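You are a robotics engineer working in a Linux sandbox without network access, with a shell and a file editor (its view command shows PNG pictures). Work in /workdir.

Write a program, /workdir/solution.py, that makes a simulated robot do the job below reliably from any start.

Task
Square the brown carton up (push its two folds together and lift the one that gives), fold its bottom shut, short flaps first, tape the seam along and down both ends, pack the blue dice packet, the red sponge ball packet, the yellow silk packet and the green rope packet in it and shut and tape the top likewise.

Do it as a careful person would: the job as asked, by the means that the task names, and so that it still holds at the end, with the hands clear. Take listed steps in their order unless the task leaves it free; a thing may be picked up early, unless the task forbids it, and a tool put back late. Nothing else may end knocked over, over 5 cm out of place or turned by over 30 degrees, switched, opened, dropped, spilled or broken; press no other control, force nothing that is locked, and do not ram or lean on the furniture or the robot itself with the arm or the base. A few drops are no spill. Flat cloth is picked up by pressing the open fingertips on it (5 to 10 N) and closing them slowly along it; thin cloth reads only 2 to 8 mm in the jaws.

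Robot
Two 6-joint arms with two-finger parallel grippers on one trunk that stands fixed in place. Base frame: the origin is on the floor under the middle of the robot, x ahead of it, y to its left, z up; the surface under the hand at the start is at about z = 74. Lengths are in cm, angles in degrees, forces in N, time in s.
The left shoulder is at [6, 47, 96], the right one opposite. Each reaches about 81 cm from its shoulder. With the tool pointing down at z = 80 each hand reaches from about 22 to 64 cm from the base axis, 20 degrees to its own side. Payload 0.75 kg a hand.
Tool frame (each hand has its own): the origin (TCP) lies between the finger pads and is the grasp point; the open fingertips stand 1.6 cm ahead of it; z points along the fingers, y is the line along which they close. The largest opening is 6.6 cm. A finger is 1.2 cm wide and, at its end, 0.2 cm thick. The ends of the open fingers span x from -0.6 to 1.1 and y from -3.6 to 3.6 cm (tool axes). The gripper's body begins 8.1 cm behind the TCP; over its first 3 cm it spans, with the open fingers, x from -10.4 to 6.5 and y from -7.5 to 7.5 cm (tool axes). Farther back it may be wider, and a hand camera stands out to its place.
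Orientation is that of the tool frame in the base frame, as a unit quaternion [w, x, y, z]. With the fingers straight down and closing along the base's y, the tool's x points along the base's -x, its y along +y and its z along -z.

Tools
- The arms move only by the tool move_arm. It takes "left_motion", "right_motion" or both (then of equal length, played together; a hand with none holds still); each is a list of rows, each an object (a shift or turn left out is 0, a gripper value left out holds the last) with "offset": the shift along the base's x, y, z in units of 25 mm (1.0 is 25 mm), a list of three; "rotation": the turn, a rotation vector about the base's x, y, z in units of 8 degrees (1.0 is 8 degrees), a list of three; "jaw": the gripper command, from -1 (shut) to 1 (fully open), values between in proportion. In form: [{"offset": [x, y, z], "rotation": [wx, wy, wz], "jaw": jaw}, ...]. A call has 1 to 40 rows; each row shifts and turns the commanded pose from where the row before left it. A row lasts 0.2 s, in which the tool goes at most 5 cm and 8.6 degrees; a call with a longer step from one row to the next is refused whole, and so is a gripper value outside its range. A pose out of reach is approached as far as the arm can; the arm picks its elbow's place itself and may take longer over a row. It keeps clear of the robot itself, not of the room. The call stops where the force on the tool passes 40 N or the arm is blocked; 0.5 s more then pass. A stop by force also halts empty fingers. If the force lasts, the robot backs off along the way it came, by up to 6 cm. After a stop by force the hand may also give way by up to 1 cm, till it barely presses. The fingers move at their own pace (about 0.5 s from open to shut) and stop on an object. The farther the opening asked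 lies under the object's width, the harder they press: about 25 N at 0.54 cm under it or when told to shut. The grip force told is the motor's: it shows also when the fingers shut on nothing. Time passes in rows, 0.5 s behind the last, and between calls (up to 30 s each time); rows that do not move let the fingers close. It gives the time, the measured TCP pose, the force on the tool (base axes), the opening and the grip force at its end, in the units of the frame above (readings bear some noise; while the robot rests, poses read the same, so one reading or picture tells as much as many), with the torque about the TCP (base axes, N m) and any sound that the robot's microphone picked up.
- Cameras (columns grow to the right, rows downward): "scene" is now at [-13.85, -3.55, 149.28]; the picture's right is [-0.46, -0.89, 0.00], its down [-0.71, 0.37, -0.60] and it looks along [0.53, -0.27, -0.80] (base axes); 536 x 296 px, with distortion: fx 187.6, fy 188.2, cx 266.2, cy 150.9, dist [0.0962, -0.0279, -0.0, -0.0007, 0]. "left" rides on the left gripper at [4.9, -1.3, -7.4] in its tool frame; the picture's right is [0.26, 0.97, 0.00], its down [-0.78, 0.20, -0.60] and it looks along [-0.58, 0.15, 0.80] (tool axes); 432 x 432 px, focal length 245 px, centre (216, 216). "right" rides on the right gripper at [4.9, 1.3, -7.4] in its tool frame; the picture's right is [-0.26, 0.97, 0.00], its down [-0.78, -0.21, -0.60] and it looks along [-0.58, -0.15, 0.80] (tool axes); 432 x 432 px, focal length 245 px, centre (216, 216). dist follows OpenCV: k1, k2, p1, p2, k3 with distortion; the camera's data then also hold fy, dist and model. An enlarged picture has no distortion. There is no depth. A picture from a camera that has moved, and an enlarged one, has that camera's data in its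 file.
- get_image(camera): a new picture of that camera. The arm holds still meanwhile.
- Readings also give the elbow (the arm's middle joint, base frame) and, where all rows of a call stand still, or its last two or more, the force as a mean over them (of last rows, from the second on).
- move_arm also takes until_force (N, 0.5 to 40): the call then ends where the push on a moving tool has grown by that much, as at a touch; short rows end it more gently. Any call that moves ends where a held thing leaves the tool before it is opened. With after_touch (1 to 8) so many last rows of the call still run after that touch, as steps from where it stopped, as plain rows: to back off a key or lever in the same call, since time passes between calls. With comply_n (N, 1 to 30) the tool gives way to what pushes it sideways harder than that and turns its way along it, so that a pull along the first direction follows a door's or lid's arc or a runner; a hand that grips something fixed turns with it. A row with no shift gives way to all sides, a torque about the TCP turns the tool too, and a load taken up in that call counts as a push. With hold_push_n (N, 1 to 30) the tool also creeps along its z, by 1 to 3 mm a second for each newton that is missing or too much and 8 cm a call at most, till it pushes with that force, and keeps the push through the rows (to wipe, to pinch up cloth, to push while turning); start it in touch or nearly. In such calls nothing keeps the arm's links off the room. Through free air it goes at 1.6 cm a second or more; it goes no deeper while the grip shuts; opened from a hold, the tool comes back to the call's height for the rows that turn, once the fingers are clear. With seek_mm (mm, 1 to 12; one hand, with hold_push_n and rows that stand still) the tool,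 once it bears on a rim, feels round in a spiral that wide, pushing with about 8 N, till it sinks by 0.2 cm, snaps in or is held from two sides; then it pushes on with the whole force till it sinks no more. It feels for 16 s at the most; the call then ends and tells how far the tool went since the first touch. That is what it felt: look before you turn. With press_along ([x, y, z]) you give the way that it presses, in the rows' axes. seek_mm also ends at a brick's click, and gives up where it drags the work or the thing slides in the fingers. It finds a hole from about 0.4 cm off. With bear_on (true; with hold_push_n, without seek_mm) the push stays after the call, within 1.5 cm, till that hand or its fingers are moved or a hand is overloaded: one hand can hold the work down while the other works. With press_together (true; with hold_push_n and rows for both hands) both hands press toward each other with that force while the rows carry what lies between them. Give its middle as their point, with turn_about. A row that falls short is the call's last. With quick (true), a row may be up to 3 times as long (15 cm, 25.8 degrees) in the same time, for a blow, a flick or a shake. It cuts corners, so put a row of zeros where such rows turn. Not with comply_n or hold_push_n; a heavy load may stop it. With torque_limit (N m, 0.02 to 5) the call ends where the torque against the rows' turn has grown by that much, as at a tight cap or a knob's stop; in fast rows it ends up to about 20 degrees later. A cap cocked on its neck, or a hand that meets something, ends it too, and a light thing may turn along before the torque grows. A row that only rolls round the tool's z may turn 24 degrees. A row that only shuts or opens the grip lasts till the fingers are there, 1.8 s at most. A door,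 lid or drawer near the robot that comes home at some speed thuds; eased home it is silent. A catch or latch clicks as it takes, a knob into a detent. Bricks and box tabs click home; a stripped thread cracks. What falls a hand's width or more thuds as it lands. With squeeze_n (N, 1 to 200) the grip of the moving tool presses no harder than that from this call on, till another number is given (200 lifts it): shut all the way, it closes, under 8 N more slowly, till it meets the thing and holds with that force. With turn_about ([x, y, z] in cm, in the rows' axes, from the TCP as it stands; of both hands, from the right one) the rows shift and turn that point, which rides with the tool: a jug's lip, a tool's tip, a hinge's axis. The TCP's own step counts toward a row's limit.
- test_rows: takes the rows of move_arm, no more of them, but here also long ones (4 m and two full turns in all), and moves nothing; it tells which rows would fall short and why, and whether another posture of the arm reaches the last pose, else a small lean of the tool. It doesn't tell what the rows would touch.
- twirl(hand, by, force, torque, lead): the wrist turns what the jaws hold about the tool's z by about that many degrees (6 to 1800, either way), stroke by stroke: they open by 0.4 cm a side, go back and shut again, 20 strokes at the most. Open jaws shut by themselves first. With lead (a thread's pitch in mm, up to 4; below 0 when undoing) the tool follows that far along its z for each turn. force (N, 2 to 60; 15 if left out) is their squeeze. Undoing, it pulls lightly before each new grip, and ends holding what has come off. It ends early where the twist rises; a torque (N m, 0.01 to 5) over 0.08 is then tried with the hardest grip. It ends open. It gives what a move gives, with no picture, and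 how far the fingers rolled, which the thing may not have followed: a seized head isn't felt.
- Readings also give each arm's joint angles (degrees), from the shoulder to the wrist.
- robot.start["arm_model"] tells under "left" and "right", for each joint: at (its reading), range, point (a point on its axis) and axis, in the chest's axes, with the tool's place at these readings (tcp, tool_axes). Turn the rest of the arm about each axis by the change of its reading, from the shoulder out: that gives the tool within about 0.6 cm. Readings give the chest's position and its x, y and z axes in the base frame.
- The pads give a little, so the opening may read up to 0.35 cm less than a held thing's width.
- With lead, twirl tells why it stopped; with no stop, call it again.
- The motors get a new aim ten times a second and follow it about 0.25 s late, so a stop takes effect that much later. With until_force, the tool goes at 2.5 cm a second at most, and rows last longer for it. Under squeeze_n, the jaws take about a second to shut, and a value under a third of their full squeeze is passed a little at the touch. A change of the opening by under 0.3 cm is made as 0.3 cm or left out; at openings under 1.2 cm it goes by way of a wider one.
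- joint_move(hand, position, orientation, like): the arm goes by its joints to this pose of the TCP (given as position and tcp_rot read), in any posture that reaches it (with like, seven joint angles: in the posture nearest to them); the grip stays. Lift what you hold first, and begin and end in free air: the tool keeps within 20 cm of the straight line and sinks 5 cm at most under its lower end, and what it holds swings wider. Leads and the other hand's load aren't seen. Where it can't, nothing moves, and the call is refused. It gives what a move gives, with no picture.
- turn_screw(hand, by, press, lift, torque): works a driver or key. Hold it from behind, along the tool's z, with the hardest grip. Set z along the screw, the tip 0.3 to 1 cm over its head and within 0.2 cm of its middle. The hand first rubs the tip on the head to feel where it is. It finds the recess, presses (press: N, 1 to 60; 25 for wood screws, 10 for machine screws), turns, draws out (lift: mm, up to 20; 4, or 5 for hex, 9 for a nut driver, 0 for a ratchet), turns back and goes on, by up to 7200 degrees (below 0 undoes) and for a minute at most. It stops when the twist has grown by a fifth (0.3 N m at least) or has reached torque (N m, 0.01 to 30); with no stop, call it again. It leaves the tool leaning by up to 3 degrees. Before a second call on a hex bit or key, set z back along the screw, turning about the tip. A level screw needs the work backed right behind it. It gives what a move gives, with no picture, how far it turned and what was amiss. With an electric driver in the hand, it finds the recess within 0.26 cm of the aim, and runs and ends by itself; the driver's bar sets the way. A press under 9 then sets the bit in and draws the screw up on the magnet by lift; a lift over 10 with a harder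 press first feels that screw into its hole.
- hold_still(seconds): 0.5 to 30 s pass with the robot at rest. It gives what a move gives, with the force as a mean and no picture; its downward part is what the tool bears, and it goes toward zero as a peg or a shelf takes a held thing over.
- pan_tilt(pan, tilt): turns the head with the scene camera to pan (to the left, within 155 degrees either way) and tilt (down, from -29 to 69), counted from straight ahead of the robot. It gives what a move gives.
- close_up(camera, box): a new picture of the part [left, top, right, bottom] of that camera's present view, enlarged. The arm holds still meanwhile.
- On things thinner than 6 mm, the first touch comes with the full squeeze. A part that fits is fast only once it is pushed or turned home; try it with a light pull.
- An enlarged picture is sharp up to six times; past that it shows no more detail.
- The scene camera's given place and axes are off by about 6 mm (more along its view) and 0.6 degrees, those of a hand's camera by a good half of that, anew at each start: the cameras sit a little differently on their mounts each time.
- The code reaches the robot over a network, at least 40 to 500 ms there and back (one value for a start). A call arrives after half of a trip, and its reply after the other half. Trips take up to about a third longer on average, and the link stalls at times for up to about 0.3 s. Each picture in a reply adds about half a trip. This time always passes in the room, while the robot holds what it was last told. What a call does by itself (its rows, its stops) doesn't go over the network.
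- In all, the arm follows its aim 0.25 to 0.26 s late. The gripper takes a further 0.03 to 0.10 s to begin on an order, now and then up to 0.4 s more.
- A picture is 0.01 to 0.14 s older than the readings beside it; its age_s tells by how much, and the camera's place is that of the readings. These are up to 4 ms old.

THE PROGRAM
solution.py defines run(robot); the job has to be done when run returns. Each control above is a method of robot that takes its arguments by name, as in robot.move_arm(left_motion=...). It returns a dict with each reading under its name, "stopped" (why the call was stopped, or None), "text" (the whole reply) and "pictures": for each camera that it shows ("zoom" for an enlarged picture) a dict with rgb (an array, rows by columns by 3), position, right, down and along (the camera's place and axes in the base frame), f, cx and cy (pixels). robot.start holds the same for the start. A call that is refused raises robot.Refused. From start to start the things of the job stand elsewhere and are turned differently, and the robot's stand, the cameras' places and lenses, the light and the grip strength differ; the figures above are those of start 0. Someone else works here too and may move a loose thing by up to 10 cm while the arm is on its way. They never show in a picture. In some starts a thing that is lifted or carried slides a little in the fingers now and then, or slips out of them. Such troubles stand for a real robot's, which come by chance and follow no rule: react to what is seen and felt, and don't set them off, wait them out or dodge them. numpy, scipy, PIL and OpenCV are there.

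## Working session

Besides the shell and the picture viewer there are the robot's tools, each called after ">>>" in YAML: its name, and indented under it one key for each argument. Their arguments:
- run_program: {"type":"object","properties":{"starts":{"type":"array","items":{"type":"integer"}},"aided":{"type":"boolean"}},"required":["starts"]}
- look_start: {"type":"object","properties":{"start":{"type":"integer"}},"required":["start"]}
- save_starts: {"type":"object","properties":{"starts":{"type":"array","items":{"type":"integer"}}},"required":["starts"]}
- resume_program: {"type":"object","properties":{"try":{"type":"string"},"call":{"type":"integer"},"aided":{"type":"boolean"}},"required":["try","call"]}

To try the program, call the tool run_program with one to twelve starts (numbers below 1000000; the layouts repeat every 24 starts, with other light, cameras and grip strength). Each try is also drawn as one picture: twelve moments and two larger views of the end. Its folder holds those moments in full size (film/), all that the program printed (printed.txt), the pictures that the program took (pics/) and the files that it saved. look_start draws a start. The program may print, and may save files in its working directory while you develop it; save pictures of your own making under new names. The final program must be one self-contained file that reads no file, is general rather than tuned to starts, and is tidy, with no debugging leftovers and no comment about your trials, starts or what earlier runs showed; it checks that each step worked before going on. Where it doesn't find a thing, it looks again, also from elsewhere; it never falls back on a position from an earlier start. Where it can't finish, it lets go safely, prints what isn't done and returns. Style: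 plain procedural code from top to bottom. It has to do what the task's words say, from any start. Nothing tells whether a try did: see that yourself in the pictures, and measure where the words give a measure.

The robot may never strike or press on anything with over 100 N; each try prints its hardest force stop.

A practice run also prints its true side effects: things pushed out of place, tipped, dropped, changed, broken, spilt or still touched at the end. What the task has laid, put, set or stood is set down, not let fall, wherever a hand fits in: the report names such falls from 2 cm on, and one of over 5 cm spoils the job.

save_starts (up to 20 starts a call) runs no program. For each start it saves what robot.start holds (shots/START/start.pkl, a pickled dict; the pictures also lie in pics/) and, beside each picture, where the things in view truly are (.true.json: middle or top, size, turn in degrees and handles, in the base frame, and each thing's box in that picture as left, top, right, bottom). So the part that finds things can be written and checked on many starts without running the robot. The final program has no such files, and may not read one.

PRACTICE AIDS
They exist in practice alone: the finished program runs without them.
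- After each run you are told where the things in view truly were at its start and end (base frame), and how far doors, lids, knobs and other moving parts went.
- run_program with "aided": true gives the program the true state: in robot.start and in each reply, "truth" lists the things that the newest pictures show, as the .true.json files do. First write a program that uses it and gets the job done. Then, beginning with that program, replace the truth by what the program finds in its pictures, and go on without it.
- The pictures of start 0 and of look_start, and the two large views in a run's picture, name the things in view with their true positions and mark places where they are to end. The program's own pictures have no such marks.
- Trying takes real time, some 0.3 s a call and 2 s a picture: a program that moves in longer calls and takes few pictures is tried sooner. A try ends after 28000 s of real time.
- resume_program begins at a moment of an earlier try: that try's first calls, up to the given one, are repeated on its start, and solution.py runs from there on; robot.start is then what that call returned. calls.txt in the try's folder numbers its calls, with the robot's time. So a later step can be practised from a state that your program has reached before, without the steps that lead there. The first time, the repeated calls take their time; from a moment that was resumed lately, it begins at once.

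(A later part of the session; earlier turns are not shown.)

```bash
cd /workdir && cat src/10_base.py
```

```text
from contextlib import suppress

import cv2
import numpy as np
from scipy import ndimage
from scipy.optimize import least_squares
from scipy.spatial.transform import Rotation

# Lengths are in cm and angles in degrees, in the base frame.
TABLE = 74.0
HANDS = ('left', 'right')
SIDE = {'left': 1, 'right': -1}
Z = np.array([0.0, 0.0, 1.0])
FLAT = np.array([1.0, 1.0, 0.0])
TIPS = np.array([0.35, 0.0, 1.6])

# What is known about this run: readings, aims, calibration and where things are.
S = {}


class Trouble(Exception):
    """A step that did not work and that trying again did not mend."""


# ---------------------------------------------------------------- geometry

def vec(*a):
    return np.array(a, float)


def sind(a):
    return np.sin(np.radians(a))


def cosd(a):
    return np.cos(np.radians(a))


def norm(v):
    return float(np.linalg.norm(v))


def unit(v):
    return np.asarray(v, float) / norm(v)


def wrap(a, period=360, middle=0):
    return (a - middle + period / 2) % period - period / 2 + middle


def heading(a):
    return vec(cosd(a), sind(a), 0)


def bearing(v):
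    return float(np.degrees(np.arctan2(v[1], v[0])))


def level(p, z):
    return vec(p[0], p[1], z)


def turned(v):
    """The matrix of a rotation vector."""
    return Rotation.from_rotvec(np.radians(v)).as_matrix()


def rot(axis, a):
    return turned(unit(axis) * a)


def rotvec(R):
    return np.degrees(Rotation.from_matrix(R).as_rotvec())


def tilted(d, tilt, roll=0):
    """Tool axes with the fingers leaning from straight down toward the level direction d."""
    y = np.cross(Z, d)
    z = d * sind(tilt) - Z * cosd(tilt)
    return np.column_stack([np.cross(y, z), y, z]) @ rot(Z, roll)


def pointing(z, x):
    """Tool axes with the fingers along z and the tool's x as near to x as can be."""
    x = unit(x - z * (x @ z))
    return np.column_stack([x, np.cross(z, x), z])


def finger_back(s):
    """The point s cm up the fingers' edge on the side of the camera's mount, in tool axes."""
    return vec(-0.14 - 0.35 * s, 0, 1.6 - 0.94 * s)


def finger_front(s):
    """The same on the side of the hand's camera."""
    return vec(0.85 + 0.19 * s, 0, 1.6 - 0.98 * s)


def tool_at(place, R, point=TIPS):
    """The pose that puts a point of the tool, by default the fingertips, at a place."""
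    return place - R @ np.asarray(point, float), R


# ---------------------------------------------------------------- the arms

def shoulder(h):
    return vec(6, 47 * SIDE[h], 96)


def forward(h, q):
    """The tool's pose at six joint angles."""
    y = vec(0, 1, 0)
    upper = turned(Z * q[0]) @ turned(y * q[1])
    fore = upper @ turned(y * q[2])
    R = fore @ turned(Z * q[3]) @ turned(y * q[4]) @ turned(Z * q[5])
    return shoulder(h) + upper @ vec(5.96, 0, 30) + fore[:, 2] * 30 + R[:, 2] * 19.97, R


def stretch(h, p, R):
    """How far the wrist lies from the shoulder; the arm is straight at about 60."""
    return norm(p - R[:, 2] * 19.97 - shoulder(h))


def inverse(h, p, R):
    """The joint angles for a pose, with the wrist bent the way it is now."""
    w = p - R[:, 2] * 19.97 - shoulder(h)
    upper, fore, crook = np.hypot(5.96, 30), 30.0, np.arctan2(5.96, 30)
    d = min(norm(w), upper + fore - 1e-6)
    q0 = np.arctan2(w[1], w[0])
    q1 = np.arctan2(np.hypot(w[0], w[1]), w[2]) - crook
    q1 -= np.arccos((upper ** 2 + d * d - fore ** 2) / (2 * upper * d))
    q2 = np.arccos((d * d - upper ** 2 - fore ** 2) / (2 * upper * fore)) + crook
    M = Rotation.from_euler('ZY', [q0, q1 + q2]).as_matrix().T @ R
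    q = np.degrees([q0, q1, q2, np.arctan2(M[1, 2], M[0, 2]),
                    np.arccos(np.clip(M[2, 2], -1, 1)), np.arctan2(M[2, 1], -M[2, 0])])
    if S['reply'][h + '_joint angles'][5] < 0:
        q[3:] = wrap(q[3] + 180), -q[4], wrap(q[5] + 180)
    return q


def corrected(h, p, R, sign):
    """Takes a pose as read to the true one (sign 1) or back (sign -1)."""
    q = inverse(h, p, R)
    p0, R0 = forward(h, q)
    p1, R1 = forward(h, q + sign * S['offsets'][h])
    return p + p1 - p0, R1 @ R0.T @ R


def strain(h, p, R):
    """Above 0 where a pose comes close to the end of the arm's reach or of a joint."""
    q, d = inverse(h, p, R), stretch(h, p, R)
    return max(d - 57, 25 - d, (q[1] - 64) / 2.5, (abs(q[3]) - 160) / 3, (q[4] - 115) / 3, (abs(q[5]) - 165) / 3)


def easiest(h, options, poses):
    """The first option whose poses lie well within a hand's reach, or else the one nearest to that."""
    return min(options, key=lambda option: max(0, *[strain(h, *w[:2]) for w in poses(option)]))


def in_reach(h, p, R):
    out = p - R[:, 2] * 19.97 - shoulder(h)
    return p - unit(out) * max(0, norm(out) - 59.5), R


def call(name, **args):
    reply = getattr(S['robot'], name)(**args)
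    if 'left_position' in reply:
        S['reply'] = reply
    return reply


def reading(h):
    w, x, y, z = S['reply'][h + '_tcp_rot']
    return np.array(S['reply'][h + '_position'], float), Rotation.from_quat([x, y, z, w]).as_matrix()


def pose(h):
    return corrected(h, *reading(h), 1)


def aim(h):
    return corrected(h, *S['aim'][h], 1)


def gap(h):
    return S['reply'][h + '_finger_gap']


def force(h):
    return vec(*S['reply'][h + '_wrist_force'])


def heard(sound):
    return any(line.startswith('heard') and sound in line for line in S['reply']['text'].splitlines())


def move(left=None, right=None, step=3.0, turn=7.0, still=0, **options):
    """Runs each hand through its waypoints (place, axes[, opening]). False if it was stopped."""
    ways = {h: [w] if isinstance(w, tuple) else list(w) for h, w in zip(HANDS, (left, right)) if w}
    rows = {h: [] for h in ways}
    at = {h: S['aim'][h] for h in ways}
    for k in range(max(map(len, ways.values()))):
        points = {h: w[min(k, len(w) - 1)] for h, w in ways.items()}
        to = {h: in_reach(h, *corrected(h, w[0], w[1], -1)) for h, w in points.items()}
        legs = {h: (to[h][0] - at[h][0], rotvec(to[h][1] @ at[h][1].T)) for h in ways}
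        n = int(np.ceil(max(max(norm(d) / step, norm(w) / turn, 0.5) for d, w in legs.values())))
        for h, (d, w) in legs.items():
            row = {'offset': (d / n / 2.5).tolist(), 'rotation': (w / n / 8).tolist()}
            if len(points[h]) > 2:
                row['jaw'] = float(np.clip(points[h][2] / 3.3 - 1, -1, 1))
            rows[h] += [row] * n
        at = to
    rows = {h: r + [{'offset': [0, 0, 0]}] * still for h, r in rows.items()}
    for first in range(0, len(rows[next(iter(rows))]), 40):
        reply = call('move_arm', **{h + '_motion': r[first:first + 40] for h, r in rows.items()}, **options)
        short = [h for h in ways if reply['stopped'] or h + ' hand out of reach' in reply['text']]
        if short:
            break
    for h in ways:
        S['aim'][h] = reading(h) if h in short else at[h]
    if 'hold_push_n' in options:
        S['crept'] |= set(ways)
    return not short


def shift(left=None, right=None, **options):
    shifts = {h: d for h, d in zip(HANDS, (left, right)) if d is not None}
    return move(**{h: (aim(h)[0] + d, aim(h)[1]) for h, d in shifts.items()}, **options)


def jaws(h, opening, still=3, **options):
    return move(**{h: aim(h) + (opening,)}, still=still, **options)


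def between(h, a, b, t):
    """The pose part of the way from a to b, with the wrist's roll kept inside its range."""
    p = a[0] + (b[0] - a[0]) * t
    axis = np.cross(a[1][:, 2], b[1][:, 2])
    angle = np.degrees(np.arctan2(norm(axis), a[1][:, 2] @ b[1][:, 2]))
    R = rot(axis, angle * t) @ a[1] if angle > 0.01 else a[1]
    roll = inverse(h, *a[:2])[5] * (1 - t) + inverse(h, *b[:2])[5] * t
    return p, R @ rot(Z, roll - inverse(h, p, R)[5])


def travel(left=None, right=None, step=4.0, turn=8.0, **options):
    """Like move, for long ways through free air."""
    ways = {}
    for h, way in zip(HANDS, (left, right)):
        if way:
            ways[h], a = [], aim(h)
            for b in [way] if isinstance(way, tuple) else way:
                ways[h] += [between(h, a, b, t) + b[2:] for t in np.linspace(0, 1, 7)[1:]]
                a = b
    return move(**ways, step=step, turn=turn, **options)


def follow(left=None, right=None, point=(0, 0, 0), mask=1, gain=0.7, cap=4.0, lagging=False, **options):
    """Takes waypoints one call at a time, and adds to each what a point of the tool has lagged so far."""
    ways = {h: w for h, w in zip(HANDS, (left, right)) if w}
    lag = {h: (aim(h)[0] - pose(h)[0]) * lagging for h in ways}
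    for points in zip(*ways.values()):
        if not move(**{h: (w[0] + lag[h],) + w[1:] for h, w in zip(ways, points)}, **options):
            return False
        for h, w in zip(ways, points):
            p, R = pose(h)
            lag[h] = lag[h] + gain * mask * (w[0] - p + (w[1] - R) @ point)
            lag[h] *= min(1, cap / max(norm(lag[h]), 1e-6))
    return True


def come_down(height=4.0, point=(0, 0, 0), **goals):
    """Lowers hands onto their poses from above, all in one direction so that friction stays the same."""
    ways = {h: [(g[0] + Z * height * k,) + g[1:] for k in (1, 0.5, 0.15, 0)] for h, g in goals.items()}
    return follow(**ways, point=point, gain=0.8, step=1.2, still=1)


def raised(goal, height):
    return (goal[0] + Z * height,) + goal[1:]


def relax(*hands):
    """Takes the push out of hands that bear on something."""
    move(**{h: pose(h) for h in hands}, step=1)


def bear_down(h, push):
    """Has a hand that rests on something press it down, and keep pressing while the other one works."""
    move(**{h: aim(h)}, hold_push_n=push, press_along=[0, 0, -1], bear_on=True, still=20)


def let_up(h):
    shift(**{h: Z * 7}, step=1)
    reset_aim(h)


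def touch_down(h, depth, push):
    """Lowers a hand till it meets something. Friction can stop it early, so it has to stop twice in one place."""
    goal, last = raised(aim(h), -depth), None
    for _ in range(7):
        if move(**{h: goal}, step=0.4, until_force=push):
            return False
        if last is not None and norm(pose(h)[0] - last) < 0.15:
            break
        last = pose(h)[0]
    return True


def parked(h):
    return vec(27, 50 * SIDE[h], 104), tilted(heading(0), 0), 6.6


def reset_aim(h):
    """Sets a hand's aim anew in free air, as pressing with a set force shifts it by an unknown way."""
    if h in S['crept']:
        p, R = S['aim'][h]
        x, y, z, w = Rotation.from_matrix(R).as_quat().tolist()
        with suppress(S['robot'].Refused):
            call('joint_move', hand=h, position=p.tolist(), orientation=[w, x, y, z],
                 like=list(S['reply'][h + '_joint angles']))
            S['crept'].remove(h)


def park(*hands):
    """Takes empty hands up and out of the camera's view."""
    up = {h: Z * (103 - pose(h)[0][2]) for h in hands if pose(h)[0][2] < 100}
    if up:
        shift(**up)
    if hands:
        travel(**{h: parked(h) for h in hands})
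    for h in hands:
        reset_aim(h)


# ---------------------------------------------------------------- the cameras

def camera(picture, error):
    """A scene picture's camera with its error of place and turn taken out."""
    axes = np.column_stack([picture['right'], picture['down'], picture['along']])
    return dict(picture, place=picture['position'] + error[:3], axes=turned(error[3:]) @ axes)


def project(cam, points):
    d = (np.asarray(points, float) - cam['place']) @ cam['axes']
    xy = d[..., :2] / d[..., 2:]
    if 'dist' in cam:
        r2 = (xy ** 2).sum(-1, keepdims=True)
        xy = xy * (1 + cam['dist'][0] * r2 + cam['dist'][1] * r2 ** 2)
    return xy * vec(cam['f'], cam.get('fy', cam['f'])) + vec(cam['cx'], cam['cy'])


def look_at(place, half):
    """An enlarged scene picture that shows about half cm above and below a place, unless a hand is to look."""
    if S['hand looks']:
        return look_from_above(S['box']['rim'] + vec(20, 0, 0) if half > 25 and 'box' in S else place)
    cam = camera(S['scene'], S['lens'])
    rows, columns = cam['rgb'].shape[:2]
    r = half * cam['f'] / norm(place - cam['place']) * vec(columns / rows, 1)
    middle = np.clip(project(cam, place), r, vec(columns, rows) - r)
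    box = [int(round(v)) for v in (*(middle - r), *(middle + r))]
    return camera(call('close_up', camera='scene', box=box)['pictures']['zoom'], S['lens'])


def hand_view(h):
    """A picture from a hand's camera, placed by where that hand truly is."""
    picture = call('get_image', camera=h)['pictures'][h]
    (p, R), (q, Q) = reading(h), pose(h)
    axes = np.column_stack([picture['right'], picture['down'], picture['along']])
    return dict(picture, place=q + Q @ R.T @ (picture['position'] - p), axes=Q @ R.T @ axes)


def look_from_above(place):
    """A picture of a place from the nearest free hand. Of the whole table, only the part behind the box needs one."""
    h = min(HANDS, key=lambda h: (h in S['busy'], norm(place - shoulder(h))))
    d = unit((place - shoulder(h)) * FLAT)
    travel(**{h: (level(place - d * 6, 106), tilted(d, 0), 6.6)}, still=2)
    return hand_view(h)
```

```bash
cd /workdir && cat src/50_flat.py src/90_run.py
```

```text
# ---------------------------------------------------------------- making room

def outline(place, yaw, x, y):
    """Points round a level rectangle."""
    corners = np.array([(x[0], y[0], 0), (x[1], y[0], 0), (x[1], y[1], 0), (x[0], y[1], 0)], float)
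    sides = [np.linspace(a, b, 12, endpoint=False) for a, b in zip(corners, np.roll(corners, -1, 0))]
    return place + np.vstack(sides) @ rot(Z, yaw).T


def gun_points(place, yaw):
    return place + np.vstack([GUN_ROLL, GUN_HANDLE, GUN_ROLLER, GUN_ROLLER / 2]) @ rot(Z, yaw).T


def clearance(points, place, yaw, half):
    """How far the nearest point lies outside a level rectangle; below 0 inside it."""
    over = np.abs((points - place) @ rot(Z, yaw))[:, :2] - half
    return (np.linalg.norm(np.maximum(over, 0), axis=1) + np.minimum(over.max(1), 0)).min()


def survey():
    """Finds the table's edge, the packets, the tray and the gun."""
    cam = look_at(vec(45, -15, TABLE), 34)
    maps = colours(cam['rgb'])
    S['wood'] = vec(*[np.median(plan_view(cam, maps[k], vec(45, -25, TABLE), (30, 80), 0.5)) for k in 'rb'])
    S['glow'] = np.median(plan_view(cam, maps['light'], vec(45, -25, TABLE), (30, 80), 0.5))
    S['edge'] = find_table_edge(cam)
    S['gun'] = S['gun home'] = insist('the tape gun', find_gun)[:2]
    S['packets'] = {name: insist(f'the {name} packet', find_packet, name, vec(46, 10, 0), (24, 26), TRAY_FLOOR)
                    for name in PACKETS}
    middle = level(np.mean([place for place, _ in S['packets'].values()], 0), TRAY_FLOOR)
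    yaw = S['packets']['yellow'][1] + np.arange(-18, 19, 6)
    S['tray place'] = insist('the tray', locate, tray_model(), middle, 5, yaw, 16, 0.1)
    S['tray'] = outline(*S['tray place'], (-10.5, 10.5), (-13.5, 13.5))


def insist(what, find, *args):
    """Looks for a thing, once more with the hands out of the way, and then with a hand's camera."""
    free = [h for h in HANDS if h not in S['busy']]
    found = find(*args)
    if found is None:
        park(*free)
        found = find(*args)
    if found is None and free:
        S['hand looks'] = True
        found = find(*args)
        S['hand looks'] = False
        park(*free)
    if found is None:
        raise Trouble(f'I cannot find {what}')
    return found


def slide_gun(goal, goal_yaw):
    """Slides the tape gun over the table by its handle."""
    for _ in range(3):
        place, yaw = S['gun'] = insist('the tape gun', find_gun)[:2]
        if norm(place - goal) < 1.5 and abs(wrap(yaw - goal_yaw)) < 8:
            return

        def grip(t):
            a = yaw + wrap(goal_yaw - yaw) * t
            return place + (goal - place) * t + rot(Z, a) @ vec(-7, -1.8, 0), tilted(heading(a), 0)

        travel(right=raised(grip(0), 12) + (6.0,))
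        come_down(6, right=grip(0))
        jaws('right', 0, 4)
        if gap('right') > 1:
            follow(right=[grip(t) for t in (0.3, 0.6, 0.9, 1, 1)], mask=FLAT, step=1)
        jaws('right', 6)
        relax('right')
        park('right')
    S['gun'] = insist('the tape gun', find_gun)[:2]


def make_room():
    """Slides the gun to the right where the carton needs its place or the wrist could not take it."""
    place, yaw = S['gun']
    place = vec(np.clip(place[0], 42, 56), min(place[1], S['tray'][:, 1].min() - 52), place[2])
    S['gun rest'] = place, bearing(place - shoulder('right')) + 22
    if norm(place - S['gun'][0]) > 2 or not -8 < wrap(yaw - S['gun rest'][1]) < 25:
        slide_gun(*S['gun rest'])
    S['gun rest'] = S['gun']


# ---------------------------------------------------------------- squaring the carton up

FLAT_HALF = vec(18.6, 12.5)


def fold_finger(u, tilt):
    """Axes of a hand at a fold: it closes along u and leans that way, with the camera's mount out of the way."""
    return pointing(u * sind(tilt) - Z * cosd(tilt), np.cross(u, Z))


def flat_penalty(place, yaw, things, packets):
    """How badly a flat carton at this place suits the hands that square it up; 0 is good."""
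    u = heading(yaw)
    fold = level(place - u * 18.6, TABLE)
    faults = [1.5 - clearance(things, place, yaw, FLAT_HALF),
              -clearance(things, place, yaw, (21.5, 4.5)),
              -clearance(packets, fold, yaw, (7.5, 12.5)),
              strain('left', *tool_at(fold + u, fold_finger(u, 27))) + 1,
              S['edge'] + 6.5 - fold[0], 35 - fold[0], fold[0] - S['edge'] - 25, ((place + u * 18.6)[0] - 42) / 3,
              (abs(wrap(yaw + 90)) - 8) / 4]
    return np.maximum(faults, 0).sum()


def drag_flat(place, yaw, goal, goal_yaw, things):
    """Drags the flat carton under the open fingertips. It only turns while it slides, so the way zigzags."""
    turn = np.clip(wrap(goal_yaw - yaw), -110, 110)
    roll = wrap(yaw + turn / 2 + 90, 180, 20) - yaw - turn / 2
    legs = int(abs(turn) / 10) + 1
    way = []
    for k in range(legs + 1):
        p, a = place + (goal - place) * k / legs, yaw + turn * k / legs
        if 0 < k < legs:
            p = max((p + vec(2.5 * (-1) ** k, d, 0) for d in (0, -1, 1, -2, 2, -4, 4, -6, 6)),
                    key=lambda q: min(2, clearance(things, q, a, FLAT_HALF)))
        way.append(tool_at(level(p, TABLE + 1), tilted(heading(a + roll), 0)))
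    travel(right=raised(way[0], 9) + (6.6,))
    come_down(right=raised(way[0], 1))
    height = aim('right')[0][2] - way[0][0][2]
    follow(right=[raised(w, height) for w in way[:1] + way + way[-1:]], mask=FLAT, gain=0.5, cap=2,
           step=0.8, turn=3, still=3, hold_push_n=8)
    park('right')


def place_flat():
    """Brings the flat carton to where both hands reach its folds."""
    things = np.vstack([S['tray'], gun_points(*S['gun'])])
    packets = np.vstack([outline(p, a, (-PACKETS[n][0] / 2, PACKETS[n][0] / 2), (-2, 2))
                         for n, (p, a) in S['packets'].items()])
    place, yaw = insist('the flat carton', find_flat)
    goals = [(vec(x, y, place[2]), a) for x in range(34, 48) for y in range(-38, -8) for a in (-97, -93, -89, -84)]
    goal, goal_yaw = min(goals, key=lambda g: 0.005 * norm(g[0] - place) + sum(
        flat_penalty(g[0] + vec(d, d, 0), g[1], things, packets) for d in (-0.7, 0.7)))
    for _ in range(5):
        if flat_penalty(place, yaw, things, packets) < flat_penalty(goal, goal_yaw, things, packets) + 0.6:
            break
        drag_flat(place, yaw, goal, goal_yaw, things)
        place, yaw = insist('the flat carton', find_flat)
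    return place, yaw


def push_folds(place, yaw, squeeze):
    """Pushes the two folds together, lifts the right one and bends the tube past square, as it springs back.

    The carton only gives when it is pushed between its two layers. So each hand leans on the table
    with one edge of its fingertips, which holds the other edge at the height of the fold.
    Gives the middle of the tube, or None if it stayed flat.
    """
    u = heading(yaw)
    edges = {'left': TIPS - vec(0, 0.2, 0), 'right': TIPS + vec(0, 1.2, 0)}

    def tip(h):
        return pose(h)[0] + pose(h)[1] @ edges[h]

    def span():
        return norm(tip('right') - tip('left'))

    def lag():
        return (pose('right')[0] - aim('right')[0]) @ u

    def press(push, rise):
        for _ in range(12):
            if force('right') @ u > push or lag() > push / 6 or span() < 36:
                break
            slipped = (tip('left') - anchor) * FLAT
            hold_back = norm(slipped) > 0.7 and norm(aim('left')[0] - left[0]) < 4
            shift(left=-unit(slipped) * 0.6 if hold_back else None, right=Z * rise - u * 0.6, step=0.4, still=1)

    left = tool_at(level(place - u * 19.8, TABLE), fold_finger(u, 27), edges['left'])
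    right = tool_at(level(place + u * 20.2, TABLE + 0.9), fold_finger(u, -22), edges['right'])
    travel(left=raised(left, 12) + (0,), right=raised(right, 12) + (2.0,))
    come_down(left=raised(left, 1.8), right=raised(right, 1.8))
    touch_down('left', 3.5, 12)
    touch_down('right', 3.5, 20)
    shift(left=-Z * 0.5, step=0.5)
    for _ in range(6):
        if (tip('left') - place) @ u > -18.8:
            break
        shift(left=u * 0.8, step=0.4, still=1)
    left, anchor = aim('left'), tip('left')
    press(15, 0)
    flat = span()
    DBG('pressed', flat, lag())
    shift(right=Z * 2, step=0.5)
    press(squeeze, 0.15)
    hinges = {'left': tip('left') + u * 22.3, 'right': level(tip('left') + u * (flat - 15), TABLE + 0.3)}
    DBG('squeezed', flat - span(), lag())

    def right_at(slope, radius):
        spot = hinges['right'] + (u * cosd(slope) + Z * sind(slope)) * radius
        return tool_at(spot, fold_finger(u, np.interp(slope, (38, 84), (-22, -12))), edges['right'])

    def left_at(slope, radius, tilt):
        spot = hinges['left'] + (Z * sind(slope) - u * cosd(slope)) * radius
        return tool_at(spot, fold_finger(u, tilt), edges['left'])

    def both(*points):
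        return {'left': [left_at(*w[:3]) for w in points], 'right': [right_at(*w[3:]) for w in points]}

    move(left=[aim('left'), (left[0] + (tip('left') - anchor) * FLAT / 2, left[1])],
         right=[raised(aim('right'), 1.5), right_at(28, 14.4 - lag() * 0.6), right_at(41, 13.8)], step=0.5)
    DBG(40, flat - span())
    gave = flat > 36 and 0.6 < flat - span() < 4
    if gave:
        follow(**both((6, 21.3, 29, 46, 14.1), (10, 21.3, 37, 54, 14.3), (16, 21.6, 48, 68, 14.5),
                      (22, 21.8, 56, 84, 14.7), (29, 22, 60, 97, 14.8), (34, 22, 62, 105, 14.8)),
               mask=Z, cap=2.5, step=0.6, turn=2)
        for _ in range(3):
            if span() > 16.3:
                shift(left=u * 0.5, right=-u * 0.7, step=0.4, still=2)
        DBG(135, span())
        call('hold_still', seconds=25)
        move(**both((28, 22.3, 58, 95, 15), (17, 22.3, 52, 86, 15), (9, 22.3, 41, 80, 15.2), (4, 22.8, 32, 72, 17)),
             step=0.8, turn=3)
        DBG('back')
    else:
        move(right=[right_at(a, 14.5) for a in (25, 12, 4)], step=0.8)
    shift(left=Z - u * 2.5, right=u * 2, step=0.8)
    shift(left=Z * 12 - u * 8, right=Z * 3 + u * 3)
    park(*HANDS)
    return level(hinges['right'] - u * 11.2, TABLE) if gave else None


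def square_up():
    for squeeze in (25, 28, 31, 22, 28, 31):
        place, yaw = place_flat()
        middle = push_folds(place, yaw, squeeze)
        if middle is not None:
            S['box'] = find_box({'rim': level(middle, TABLE + 7.85), 'yaw': wrap(yaw, 360, -90), 'skew': 0.0,
                                 'flaps': np.zeros(4), 'lying': True, 'strip': False, 'taped': False})
            if S['box']:
                return
    raise Trouble('the carton stays flat')


# ---------------------------------------------------------------- the job

def begin(robot):
    S.update(robot=robot, reply=robot.start, lens=np.zeros(6), offsets={h: np.zeros(6) for h in HANDS}, busy=set(),
             crept=set(), packed=set())
    S['aim'], S['hand looks'] = {h: reading(h) for h in HANDS}, False
    park(*HANDS)
    call('pan_tilt', pan=-15, tilt=48)
    S['scene'] = call('get_image', camera='scene')['pictures']['scene']


def shut_flaps():
    fold_short_flaps()
    tuck_short_flaps()
    fold_long_flaps()


def let_go():
    """Lays down what the hands hold and takes them clear."""
    if 'right' in S['busy']:
        shift(right=Z * (108 - pose('right')[0][2]), step=1.5)
        put_gun_back()
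    relax(*HANDS)
    for h in HANDS:
        jaws(h, 6.6, squeeze_n=200)
    park(*HANDS)


def run(robot):
    steps = [('finding the things', (calibrate, survey, make_room)),
             ('squaring the carton up', (square_up, stand_up)),
             ('folding its bottom shut', (shut_flaps,)),
             ('taping its bottom', (tape_seam,)),
             ('packing it', (turn_over, spread_long_flaps, pack)),
             ('folding its top shut', (shut_flaps,)),
             ('taping its top', (tape_seam,))]
    begin(robot)
    try:
        while steps:
            for action in steps[0][1]:
                action()
            steps.pop(0)
    except (Trouble, robot.Refused) as trouble:
        print(f'Stopped, as {trouble}. Not done:', ', '.join(what for what, _ in steps))
        with suppress(Trouble, robot.Refused):
            let_go()
    try:
        if 'gun home' in S:
            slide_gun(*S['gun home'])
    except (Trouble, robot.Refused) as trouble:
        print(f'The tape gun is not back at its place, as {trouble}.')
```

```bash
cd /workdir && cat src/80_pack.py
```

```text
# ---------------------------------------------------------------- packing

# The corner of the box that each packet goes to, along and across it. The two low ones share an end.
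CORNERS = {'yellow': (1, 1), 'blue': (1, -1), 'red': (-1, 1), 'green': (-1, -1)}
BOX_FLOOR = TABLE + 0.75


def handover_place():
    """The spot beside the tray where the left hand sets packets down for the right one, and their heading there."""
    def cost(p):
        yaw = bearing(p - shoulder('left'))
        faults = [1.5 - clearance(S['tray'], p, yaw, (5.5, 4)), S['edge'] + 7 - p[0],
                  strain('left', p, tilted(heading(yaw), 30)) / 3, strain('right', p - heading(yaw) * 2.3, tilted(heading(yaw), 8)) + 0.5]
        return np.maximum(faults, 0).sum() - 0.05 * p[1]

    p = min((vec(x, y, TABLE + 2.5) for x in range(30, 46) for y in range(-22, 1)), key=cost)
    return level(p, TABLE), bearing(p - shoulder('left'))


def grip_height(name):
    """How far above a packet's middle the jaws take it."""
    height = PACKETS[name][2]
    return max(height - 0.9, 2.1) - height / 2


def floor_at(place):
    return TRAY_FLOOR if clearance([place], *S['tray place'], (10.5, 13.5)) < 0 else TABLE


def packet_near(h, name, place, yaw):
    """A packet as a hand's camera sees it near a place, or None."""
    cam = hand_view(h)
    place, yaw, _ = match(cam, packet_model(name), place, 4, yaw + np.arange(-30, 31, 6), 0.25)
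    place, yaw, score = match(cam, packet_model(name), place, 1, yaw + np.arange(-5, 5.1, 1), 0.16)
    return (place, yaw) if score > 0.3 else None


def holds(h):
    return 1.8 < gap(h) < 5.4


def pick(h, name, found, grip, wary):
    """Looks at a packet from close by and takes it in the pose that grip gives. True if it is held.

    A wary hand gives up where its camera does not show the packet at its place.
    """
    def back(k, aside=0.0):
        p, R = grip(*found)
        return p + unit(Z - R[:, 2]) * k + R[:, 0] * aside, R, PACKETS[name][1] + 1.9 if wary else 6.6

    travel(**{h: [(level(back(9)[0], 97),) + back(9)[1:], back(9, 2.5 * (h == 'right'))]}, still=1)
    seen = packet_near(h, name, *found)
    if seen and norm(seen[0] - found[0]) < 2.5:
        found = seen
    elif wary:
        return False
    follow(**{h: [back(k) for k in (7, 5.8, 4.8)]}, gain=0.8, step=1.2, still=1)
    seen = packet_near(h, name, *found)
    if wary and not (seen and abs((seen[0] - found[0]) @ back(0)[1][:, 1]) < 0.8 and norm(seen[0] - found[0]) < 2):
        return False
    follow(**{h: [back(k) for k in (3, 1.2, 0)]}, gain=0.8, step=1.2, still=1, lagging=True)
    DBG('down', at=found[0], half=14)
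    jaws(h, 0, 4)
    if not holds(h):
        jaws(h, 6.6)
    return holds(h)


def lift(h):
    shift(**{h: Z * 3}, step=1)
    shift(**{h: Z * 7}, step=2)


def lower(h, goal, height):
    """Lowers a held packet from a height onto its place. False if it meets something before it is there."""
    if follow(**{h: [raised(goal, z) for z in (height, height - 1.5, 3, 1.5)]}, gain=0.8, step=1.2, still=1):
        shift(**{h: Z * (goal[0] - pose(h)[0])[2]}, step=0.4, until_force=14)
    DBG('set', at=goal[0], half=20)
    log('   lowered', pose(h)[0] - goal[0])
    return pose(h)[0][2] < goal[0][2] + 1.5


def release(h):
    jaws(h, gap(h) + 1.3)
    shift(**{h: -aim(h)[1][:, 2] * 4}, step=1)


def tray_way():
    """The direction of the tray's length that leads away from the left shoulder."""
    middle, yaw = S['tray place']
    return heading(wrap(yaw + 90, 180, bearing(middle - shoulder('left'))))


def draw_near(name, place):
    """Hooks the left fingertips behind a packet at the far end of the tray and draws it past the tray's middle."""
    _, width, height = PACKETS[name]
    way = tray_way()
    goal = S['tray place'][0] - way * 5

    def hook(p, turn, tilt):
        spot = level(p + way * (width / 2 + 3), TRAY_FLOOR + max(1.5, height - 1.4))
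        return tool_at(spot, tilted(heading(bearing(way) + turn), tilt), finger_front(0)) + (3.5,)

    turn, tilt = easiest('left', [(-2.5 * k, 42 + k) for k in range(12)], lambda option: [hook(place, *option)])
    travel(left=raised(hook(place, turn, tilt), 14))
    come_down(5, left=hook(place, turn, tilt), point=TIPS)
    DBG('hook', turn, tilt, at=place, half=16)
    follow(left=[hook(place + (goal - place) * t, turn * (1 - t), tilt) for t in np.linspace(0, 1, 9)[1:]],
           point=TIPS, gain=0.6, lagging=True, step=0.7)
    DBG('drawn', at=place, half=16)
    shift(left=Z * 4 + way * 2, step=1)
    park('left')


def left_grip(name, option, place, yaw):
    """The left hand's pose at a packet. For reach it tilts, then twists, leans and keeps to the packet's near end."""
    tilt, twist, lean, back = option
    yaw = wrap(yaw, 180, bearing(place - shoulder('left')))
    side = np.sign(wrap(bearing(place - shoulder('left')) - yaw))
    d = heading(yaw + side * twist)
    return place + Z * grip_height(name) - heading(yaw) * back, rot(d, side * lean) @ tilted(d, tilt)


def fetch(name, found, wary):
    """Brings a packet to the handover spot with the left hand. True if it has left its place."""
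    spot, spot_yaw = S['handover']

    def leaving(option):
        height = PACKETS[name][2] / 2 + grip_height(name)
        return spot + Z * height - heading(spot_yaw) * option[3], tilted(heading(spot_yaw), option[0])

    options = [(tilt, 0, 0, 0) for tilt in range(20, 37, 4)] + [(36, 0, 0, 1), (36, 0, 0, 2)]
    options += [(36 + 6 * k, 15 * k, 12 * k, 2) for k in np.linspace(0.1, 1, 10)]
    option = easiest('left', options, lambda o: [left_grip(name, o, *found), leaving(o)])
    DBG('fetch', option)
    held = pick('left', name, found, lambda *packet: left_grip(name, option, *packet), wary)
    if held:
        lift('left')
        travel(left=raised(leaving(option), 9), step=3, turn=6)
        if holds('left'):
            lower('left', leaving(option), 7)
            release('left')
    park('left')
    return held


def right_grip(name, place, yaw):
    """The right hand's pose at a packet that points along yaw: off its middle, so that the hand fits into the box."""
    d = heading(yaw)
    return place + Z * grip_height(name) + d * (6.15 - PACKETS[name][0] / 2), tilted(d, -8)


def in_right_view(name):
    return colours(hand_view('right')['rgb'])[name + ' packet'] > 0.5


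def still_sits(name, taken):
    """Whether a packet fills the same part of the right hand's picture as when it was taken."""
    now = in_right_view(name)
    log('   sits', name, (now & taken).sum() / (now | taken).sum() * 100, taken.sum(), now.sum())
    return (now & taken).sum() > 0.75 * (now | taken).sum()


def shows_in_box(name):
    """Whether the right hand's camera, held over the box, shows a packet's colour on the box's floor."""
    cam = hand_view('right')
    floor = plan_view(cam, colours(cam['rgb'])[name + ' packet'], level(S['box']['rim'], BOX_FLOOR + 2.5), (14, 21), 0.5)
    log('   in box', name, floor.sum() / 4)
    return floor.sum() / 4 > 8


def put_in(name, found, wary):
    """Takes a packet with the right hand and sets it down in its corner of the box.

    One that has slid in the jaws would not fit there, so it goes back to be taken anew.
    """
    rim, u, w = box_axes()
    along, across = CORNERS[name]
    goal = (level(rim + u * along * 3.8 + w * across * 3, BOX_FLOOR + PACKETS[name][2] / 2 + grip_height(name) + 0.6),
            rot(u, across * 14) @ tilted(-along * u, -8))
    if pick('right', name, found, lambda place, yaw: right_grip(name, place, wrap(yaw, 180, found[1])), wary):
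        source, taken = pose('right'), in_right_view(name)
        lift('right')
        shift(right=Z * (99 - aim('right')[0][2]), step=2)
        travel(right=[raised(goal, 21), raised(goal, 16)], step=3, turn=6)
        placed = holds('right') and still_sits(name, taken) and lower('right', goal, 11)
        if placed:
            release('right')
        shift(right=Z * (goal[0][2] + 21 - aim('right')[0][2]), step=2)
        if not placed and holds('right'):
            travel(right=[(level(source[0], 99), source[1]), raised(source, 9)], step=3, turn=6)
            lower('right', source, 7)
            release('right')
        else:
            jaws('right', 6.6)
            if shows_in_box(name):
                S['packed'].add(name)
    park('right')


def look_for_packet(name, place):
    """Finds a packet near a place, or else anywhere on the table."""
    found = find_packet(name, place, 11, floor_at(place)) or insist(
        f'the {name} packet', find_packet, name, vec(44, -5, 0), (26, 38), TABLE)
    if floor_at(found[0]) != floor_at(place):
        found = find_packet(name, found[0], 3, floor_at(found[0])) or found
    return found


def pack_one(name):
    """Takes a packet from wherever it lies now one step nearer to the box, till it is inside."""
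    place, spot, stays = S['packets'][name][0], S['handover'][0], 0
    for attempt in range(12):
        last = place
        place, yaw = look_for_packet(name, place)
        stays = stays + 1 if attempt and norm(place - last) < 1 else 0
        yaw = min((yaw, yaw + 180), key=lambda a: cramp(*right_grip(name, place, a)))
        on_table, handy = floor_at(place) == TABLE, cramp(*right_grip(name, place, yaw)) < 2.2
        far = strain('left', *left_grip(name, (28, 0, 0, 0), place, yaw)) > 0 and (place - S['tray place'][0]) @ tray_way() > 2
        if clearance([place], S['box']['rim'], S['box']['yaw'], BOX_HALF) < 0:
            S['packed'].add(name)
        elif on_table and 3 < norm((place - spot) * FLAT) < 13 and stays % 2 == handy:
            drag(place + Z * PACKETS[name][2] / 2, spot)
        elif on_table and handy:
            see_box()
            put_in(name, (place, yaw), stays < 4)
        elif not on_table and far and len(S['packed']) == 3 and stays < 2:
            draw_near(name, place)
        elif fetch(name, (place, yaw), stays < 2):
            place = spot
        if name in S['packed']:
            return
    raise Trouble(f'I cannot get the {name} packet into the box')


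def pack():
    S['handover'] = handover_place()
    move_box(vec(42, S['handover'][0][1] - 21.5, 0), ACROSS, 3)
    S['packets'] = {name: look_for_packet(name, place) for name, (place, _) in S['packets'].items()}
    for name in sorted(PACKETS, key=lambda n: S['packets'][n][0] @ tray_way()):
        pack_one(name)
    see_box()
```

```bash
cd /workdir && cat src/70_tape.py
```

```text
# ---------------------------------------------------------------- taping

# For a strip that starts at the far end (1) or the near one (-1): where the pads take the handle in the gun's axes,
# the hand's roll on it, and how far the lifted gun then swivels about the pads. For the far end the handle comes to
# bear on the hand; for the near one it has to swing clear of it, or the wrist could not get there.
GUN_GRIPS = {1: (vec(-4.8, -1.8, -1.1), 180, 48), -1: (vec(-10.4, -1.8, -0.5), 0, 82)}
PADS = vec(0.3, 0, 1.2)

# Tries at a strip: how far to the left of the seam, how far down the end, and the torque that presses the roller on.
STRIPS = ((-0.4, 5.6, 1.0), (0.3, 6.0, 1.25), (-1.1, 5.2, 1.0), (-0.4, 6.5, 1.25))


class Dropped(Trouble):
    """The tape gun has left the jaws."""


def gun_in_hand(swivel, slide=0.0, depth=0.0, twist=0.0):
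    """The roller's middle and the gun's axes in the right tool's frame."""
    spot, roll, _ = S['hold']
    G = rot(Z, roll - 180) @ rot(vec(0, 1, 0), -swivel) @ rot(Z, twist) @ np.diag([1.0, -1.0, -1.0])
    return PADS + G @ (GUN_ROLLER - spot - vec(slide, 0, depth)), G


def measure_gun():
    """Finds how the gun sits in the jaws, from its red handle and its orange tape."""
    p, R = pose('right')
    cam = look_at(p + R @ (S['grip'][0] - S['grip'][1] @ (GUN_ROLLER + vec(3, 0, 0))), 19)
    maps = colours(cam['rgb'])
    clear = 1 - maps['robot']
    red, orange = (2 * maps['red'] - 1) * clear, (2 * maps['orange'] - 1) * (1 - maps['red']) * clear
    area = (cam['f'] / norm(p - cam['place'])) ** 2
    loose = vec(20, 1, 1, 1.2)

    def score(x):
        roller, G = gun_in_hand(*x)
        handle, *tape = (p + (roller + (solid - GUN_ROLLER) @ G.T) @ R.T for solid in (GUN_HANDLE, GUN_ROLL, GUN_TAPE))
        fit = (silhouette(cam, [handle]) * red).sum() + (silhouette(cam, tape) * orange).sum()
        return fit / area - 0.5 * norm((x - S['seat']) / loose) ** 2

    first = max((S['seat'] + vec(a, 0, 0, 0) for a in range(-50, 26, 2)), key=score)
    S['seat'], best = climb(score, first, vec(2, 0.7, 0.5, 1.5))
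    S['grip'] = gun_in_hand(*S['seat'])
    return best


def hanging(lined_up):
    """The right hand's pose with the gun hanging low over the table, turned for its strip or as it is laid down."""
    spot, roll, swivel = S['hold']
    p = vec(49, S['box']['rim'][1] - 37, TABLE + 3.7 + (15.35 - spot[0]) * sind(swivel) + 2.5 * cosd(swivel))
    return p, tilted(heading(bearing(p - shoulder('right'))), 0, -85 if lined_up else roll - 20)


def gun_grip(place, yaw):
    spot, roll, _ = S['hold']
    return tool_at(place + rot(Z, yaw) @ spot, tilted(heading(yaw), 5, roll), PADS)


def holds_gun():
    return 1.4 < gap('right') < 3.3


def mind_gun():
    if not holds_gun():
        raise Dropped('the tape gun slipped out of the jaws')


def carry_gun(goal, step=2, turn=5):
    mind_gun()
    travel(right=goal, step=step, turn=turn)
    mind_gun()


def lift_gun():
    """Lets the gun swivel down in the jaws as it is lifted."""
    S['busy'].add('right')
    S['seat'] = vec(S['hold'][2], 0, 0, 0)
    S['grip'] = gun_in_hand(*S['seat'])
    shift(right=Z * 8, step=1, still=3)
    shift(right=Z * (hanging(False)[0] - aim('right')[0])[2], step=2, still=3)
    carry_gun(hanging(False))


def swivel_gun():
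    """Tips the hand so that a gun which the pads hold too stiffly swivels the rest of the way."""
    measure_gun()
    lack = max(0, S['hold'][2] - S['seat'][0])
    p, R = hanging(True)
    carry_gun((p, R @ rot(vec(0, -1, 0), lack)))
    S['seat'][0] += lack
    S['grip'] = gun_in_hand(*S['seat'])


def let_gun_go():
    jaws('right', 5.6)
    relax('right')
    shift(right=Z * 12, step=2)
    park('right')
    S['busy'].discard('right')


def put_gun_back():
    """Sets the gun's head down first and draws the handle down after it."""
    place, yaw = S['gun rest']
    p, R = gun_grip(place, yaw)
    length = 15.35 - S['hold'][0][0] - S['seat'][1]
    way = [(p + heading(yaw) * length * max(0, 1 - 1.25 * cosd(a)) + Z * (length * sind(a) + 2.2 * cosd(a) - 1.7), R)
           for a in np.linspace(min(90, S['seat'][0] + 10), 9, 8)]
    carry_gun(hanging(False), 4, 8)
    carry_gun(raised(way[0], 2))
    move(right=way + [(p + Z * 1.5, R)], step=1, still=2)
    mind_gun()
    move(right=(p, R), step=0.3, until_force=12)
    DBG('laid', at=p)
    let_gun_go()


def pick_gun_up(place, yaw, face):
    """Takes a fallen gun by the end of its handle, so that it hangs straight and can be laid down either way up.

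    False if the hand cannot get there.
    """
    spot = GUN_GRIPS[-1][0]

    def grip(roll, lean, tilt):
        return tool_at(place + rot(Z, yaw) @ (spot * vec(1, cosd(face), 1)),
                       rot(heading(yaw), lean) @ tilted(heading(yaw), tilt, roll), PADS)

    options = [(roll, lean, tilt) for roll in (0, 180) for lean in range(-32, 33, 8) for tilt in range(-20, 21, 10)]
    k, fault = roomiest([grip(*option) for option in options])
    DBG('fallen', options[k], fault)
    if fault > 1.5:
        return False
    p, R = grip(*options[k])
    travel(right=[(level(p - R[:, 2] * 18, 102), R, 5.3), (p - R[:, 2] * 10, R)], still=2)
    place, yaw = gun_near(place, yaw, face)
    p, R = grip(*options[k])
    follow(right=[(p - R[:, 2] * back, R) for back in (8, 5, 2.5, 1, 0)], gain=0.8, step=1.2, still=1)
    jaws('right', 0, 6)
    DBG('gripped', at=p)
    mind_gun()
    S['hold'] = spot, (options[k][0] + face) % 360, 90
    shift(right=Z * 1.5 - R[:, 2] * FLAT * 8, step=1)
    lift_gun()
    return True


def drag_gun(place, yaw):
    """Drags a fallen gun past the box toward its resting place, with the fingertips on its roll."""
    roll = level(place + heading(yaw) * 3.5, TABLE + 6.5)
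    drag(roll, vec(roll[0], min(roll[1], S['box']['rim'][1] - 22), 0), S['gun rest'][0])


def tip_gun(place, yaw, face):
    """Tips a gun that stands on edge onto its plate, or the other way where the box leaves no room for that."""
    roll = level(place + heading(yaw) * 3, TABLE + 8.5)
    d = heading(yaw + face)
    if clearance([roll + d * 10], S['box']['rim'], S['box']['yaw'], BOX_HALF) < 0:
        d = -d
    R = tilted(heading(bearing(roll - shoulder('right'))), 10)
    travel(right=tool_at(roll - d * 6 + Z * 13, R) + (0,))
    follow(right=[tool_at(roll - d * 6 + Z * z, R) for z in (6, 0)], step=1.5)
    shift(right=d * 9, step=0.6, still=3)
    park('right')


def tidy_gun():
    """Sees to it that the gun lies hub up at its resting place."""
    for attempt in range(7):
        place, yaw, face = insist('the tape gun', find_gun)
        if face == 0 and norm(place - S['gun rest'][0]) < 5 and abs(wrap(yaw - S['gun rest'][1])) < 18:
            return place, yaw
        try:
            if abs(face) == 90 and attempt % 3 < 2:
                tip_gun(place, yaw, face)
            elif abs(face) != 90 and pick_gun_up(place, yaw, face):
                put_gun_back()
            else:
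                drag_gun(place, yaw)
        except Dropped:
            let_gun_go()
    raise Trouble('I cannot lay the fallen tape gun back')


def take_gun():
    for _ in range(4):
        place, yaw = tidy_gun()
        S['hold'] = GUN_GRIPS[S['end']]
        grip = gun_grip(place, yaw)
        travel(right=raised(grip, 14) + (5.3,))
        follow(right=[raised(grip, z) for z in (11, 9)], step=1.2, still=1)
        come_down(5, right=gun_grip(*gun_near(place, yaw, 0)))
        jaws('right', 0, 6)
        DBG('gripped', at=grip[0])
        if holds_gun() and gun_lies_at(place, yaw):
            return lift_gun()
        let_gun_go()
    raise Trouble('I cannot take the tape gun')


def roller():
    p, R = pose('right')
    return p + R @ S['grip'][0]


def roller_at(place, lean, cant=0.0):
    """The right hand's pose for a place of the roller.

    That is counted from the middle of the rim: toward the end where the strip starts, to the left and up.
    The handle leans the way that the strip runs, and cants to the right. Pressing on a wall cocks it in
    the jaws, which the hand makes up for there.
    """
    rim, u, w = box_axes()
    out, (roller, G) = u * S['end'], S['grip']
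    gun = rot(u, cant) @ rot(-w * S['end'], lean) @ np.column_stack([-Z, out, -w * S['end']])
    gun = gun @ rot(vec(1, 0, 0), 5 if place[2] < 0.5 else 0)
    return tool_at(rim + np.column_stack([out, w, Z]) @ place, gun @ G.T, roller)


def roll_along(way, lean, cant=0.0, push=0.0, **options):
    """Leads the roller through some places, with the hand's lag made up for.

    The push aims beyond the wall. In that direction the soft wrist is left to give way, which presses the roller on
    and also swivels the gun a little to the right.
    """
    _, u, w = box_axes()
    for place in way:
        mind_gun()
        p, R = roller_at(vec(*place) + vec(-push, 0.2 * max(push, 0), 0), lean, cant)
        goal = p + R @ S['grip'][0]
        move(right=tool_at(goal + S['lag'], turned(S['twist']) @ R, S['grip'][0]), step=0.6, turn=2.5, **options)
        miss, askew = goal - roller(), rotvec(R @ pose('right')[1].T)
        if push:
            miss = u * (u @ (p - pose('right')[0])) + w * (w @ miss) / 2 + Z * miss[2]
            askew -= w * (w @ askew)
        S['lag'] = np.clip(S['lag'] + 0.6 * miss * (FLAT if 'hold_push_n' in options else 1), -4, 4)
        S['twist'] = np.clip(S['twist'] + 0.6 * askew, -12, 12)
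        DBG_ROLL(vec(*place), lean, push)


def roll_up_end(aside, depth, torque):
    """Starts a strip well down an end of the box and rolls it up to the rim. Gives the lean, cant and push there."""
    lean = 3 if upright() else -1 if S['end'] > 0 else -3
    height = S['end'] - 1

    def load():
        return -S['end'] * box_axes()[2] @ S['reply']['right_torque']

    S.update(lag=np.zeros(3), twist=np.zeros(3))
    carry_gun(hanging(True), 4, 8)
    if S['end'] < 0:
        swivel_gun()
    carry_gun(roller_at(vec(15.5, -18, height + 2), lean, 8))
    measure_gun()
    cant = next((k for k in range(10) if stretch('right', *roller_at(vec(12.6, 0, -1), lean, k)) < 58
                 and inverse('right', *roller_at(vec(12.6, 0, -1), lean, k))[4] < 119), 10)
    DBG('cant', cant)
    move(right=roller_at(vec(15.5, aside, height), lean, cant + 3), step=2, still=2)
    roll_along([(15.5, aside, height)] * 2, lean, cant + 2)
    measure_gun()
    roll_along([(14.8, aside, z) for z in (height - 1, -3.5, 1 - depth, -depth)], lean, cant)
    for push in np.arange(-1, 5.7, 0.6):
        roll_along([(12.6, aside, -depth)], lean, cant, push, still=2)
        if load() > torque - 0.15:
            break
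    for z in np.linspace(-depth, -0.7, 7)[1:]:
        roll_along([(12.6, aside, z)], lean, cant, push, still=2)
        push = np.clip(push + np.clip(torque - load(), -0.4, 0.4), 0.3, 6)
    return lean, cant, push


def roll_along_seam(aside, lean, cant, push):
    """Goes on from the far end over the rim and along the seam. The left hand makes way for it halfway."""
    press = {'hold_push_n': 6, 'press_along': [0, 0, -1]}
    roll_along([(12.6, aside, 0)], lean + 3, cant, push / 2)
    S['lag'] *= vec(0.5, 0.5, 1)
    roll_along([(12.4, aside, 1.5)], 7, cant)
    roll_along([(11.6, aside, 3)], 11, cant / 2)
    roll_along([(10.8, aside, 4)], 15)
    measure_gun()

    # The roller may slip off while it presses the tape on the rim, so it is set down once more behind that.
    roll_along([(10.6, aside, z) for z in (3.3, 2.3)], 15)
    roll_along([(10.6, aside, 1.6)], 15, still=9, **press)
    roll_along([(10.6, aside, 5), (9, aside, 4.5), (9, aside, 3.3), (9, aside, 2.3)], 15)
    roll_along([(9, aside, 1.6)], 15, still=9, **press)
    roll_along([(x, aside, 1.6) for x in (8, 6.8, 5.2)], 15, **press)
    S['box']['strip'] = True
    let_up('left')
    hold_top(0, 5.5, 0, 10)
    measure_gun()
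    top = roller()[2]
    for x in (3.2, 1.3, -0.6, -2.5, -4.4, -6.3, -8.2, -9.4, -10.3):
        roll_along([(x, aside, 1.6)], 15, **press)
        if roller()[2] < top - 0.6:
            break


def lay_strip(end, seam, aside, depth, torque):
    """Tapes one end of the box, and the seam after it if asked. Taking the gun aside snaps the tape off."""
    S['end'] = end
    if 'left' not in S['busy']:
        hold_top(*((-4.5, 0, 6.6, 18) if end > 0 else (2, 2.5, 6.6, 17)))
    see_box()
    _, u, w = box_axes()
    try:
        take_gun()
        lean, cant, push = roll_up_end(aside, depth, torque)
        if seam:
            roll_along_seam(aside, lean, cant, push)
            shift(right=Z * 10, step=1)
        else:
            shift(right=u * end * (push + 3) - Z * 0.5, step=1)
        shift(right=-w * 18, step=1.5)
        carry_gun(hanging(True))
        reset_aim('right')
        put_gun_back()
    except Dropped:
        let_gun_go()
        leave_top()
        tidy_gun()
        if not S['box']['strip']:
            S['box'] = insist('the box', likeliest_box, dict(S['box'], flaps=vec(90, 90, 50, 50)), S['box'])
            return fold_long_flaps()
    else:
        leave_top()
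    see_box()


def shows_tape(cam, first, last, contrast=0.12):
    """Whether a picture shows tape all the way from one point of the box to another, by its left edge."""
    line = np.linspace(first, last, int(norm(last - first) * 5))
    across = np.outer(np.arange(-1.2, 6, 0.1), box_axes()[2])
    red = sample(colours(cam['rgb'])['r'], project(cam, line[:, None] + across))
    step = max((red[:, k:k + 12].mean(1) - red[:, k + 18:k + 30].mean(1) for k in range(42)), key=np.mean)
    log('   taped', np.round(100 * ndimage.uniform_filter1d(step, 4)).astype(int)[::max(1, len(line) // 14)])
    return ndimage.uniform_filter1d(step, 4).min() > contrast


def is_taped(end, seam):
    """Looks at the seam or at an end. On the upright box the tape there has to meet the bottom's."""
    rim, u, w = box_axes()
    tail = [rim + u * end * 11.4 - Z * depth for depth in (1, 6 if upright() else 4.7)]
    if seam:
        return shows_tape(look_at(rim - u * 3, 14), rim + u * 10.2 + Z * 0.2, rim - u * 10.2 + Z * 0.2)
    if end < 0:
        return shows_tape(look_at(rim - u * 3, 14), *tail)
    R = pointing(w * cosd(35) - Z * sind(35), u)
    travel(right=[(rim + u * 15.5 - w * k + Z * z, R) for k, z in ((15, 12), (7, 2))], still=2)
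    cam = hand_view('right')
    shift(right=Z * 10 - w * 8)
    park('right')
    return shows_tape(cam, *tail, contrast=0.04)


def tape_seam():
    """Tapes the flaps that the left hand holds down.

    The jaws can only press the roller on an end with the gun hanging, so each end gets a strip that starts there.
    """
    for end, seam in ((1, True), (1, False), (-1, False)):
        tries = list(STRIPS)
        while 'left' in S['busy'] or not is_taped(end, seam):
            if not tries:
                raise Trouble('the tape does not stick all the way')
            lay_strip(end, seam, *tries.pop(0))
    S['box']['taped'] = True
```

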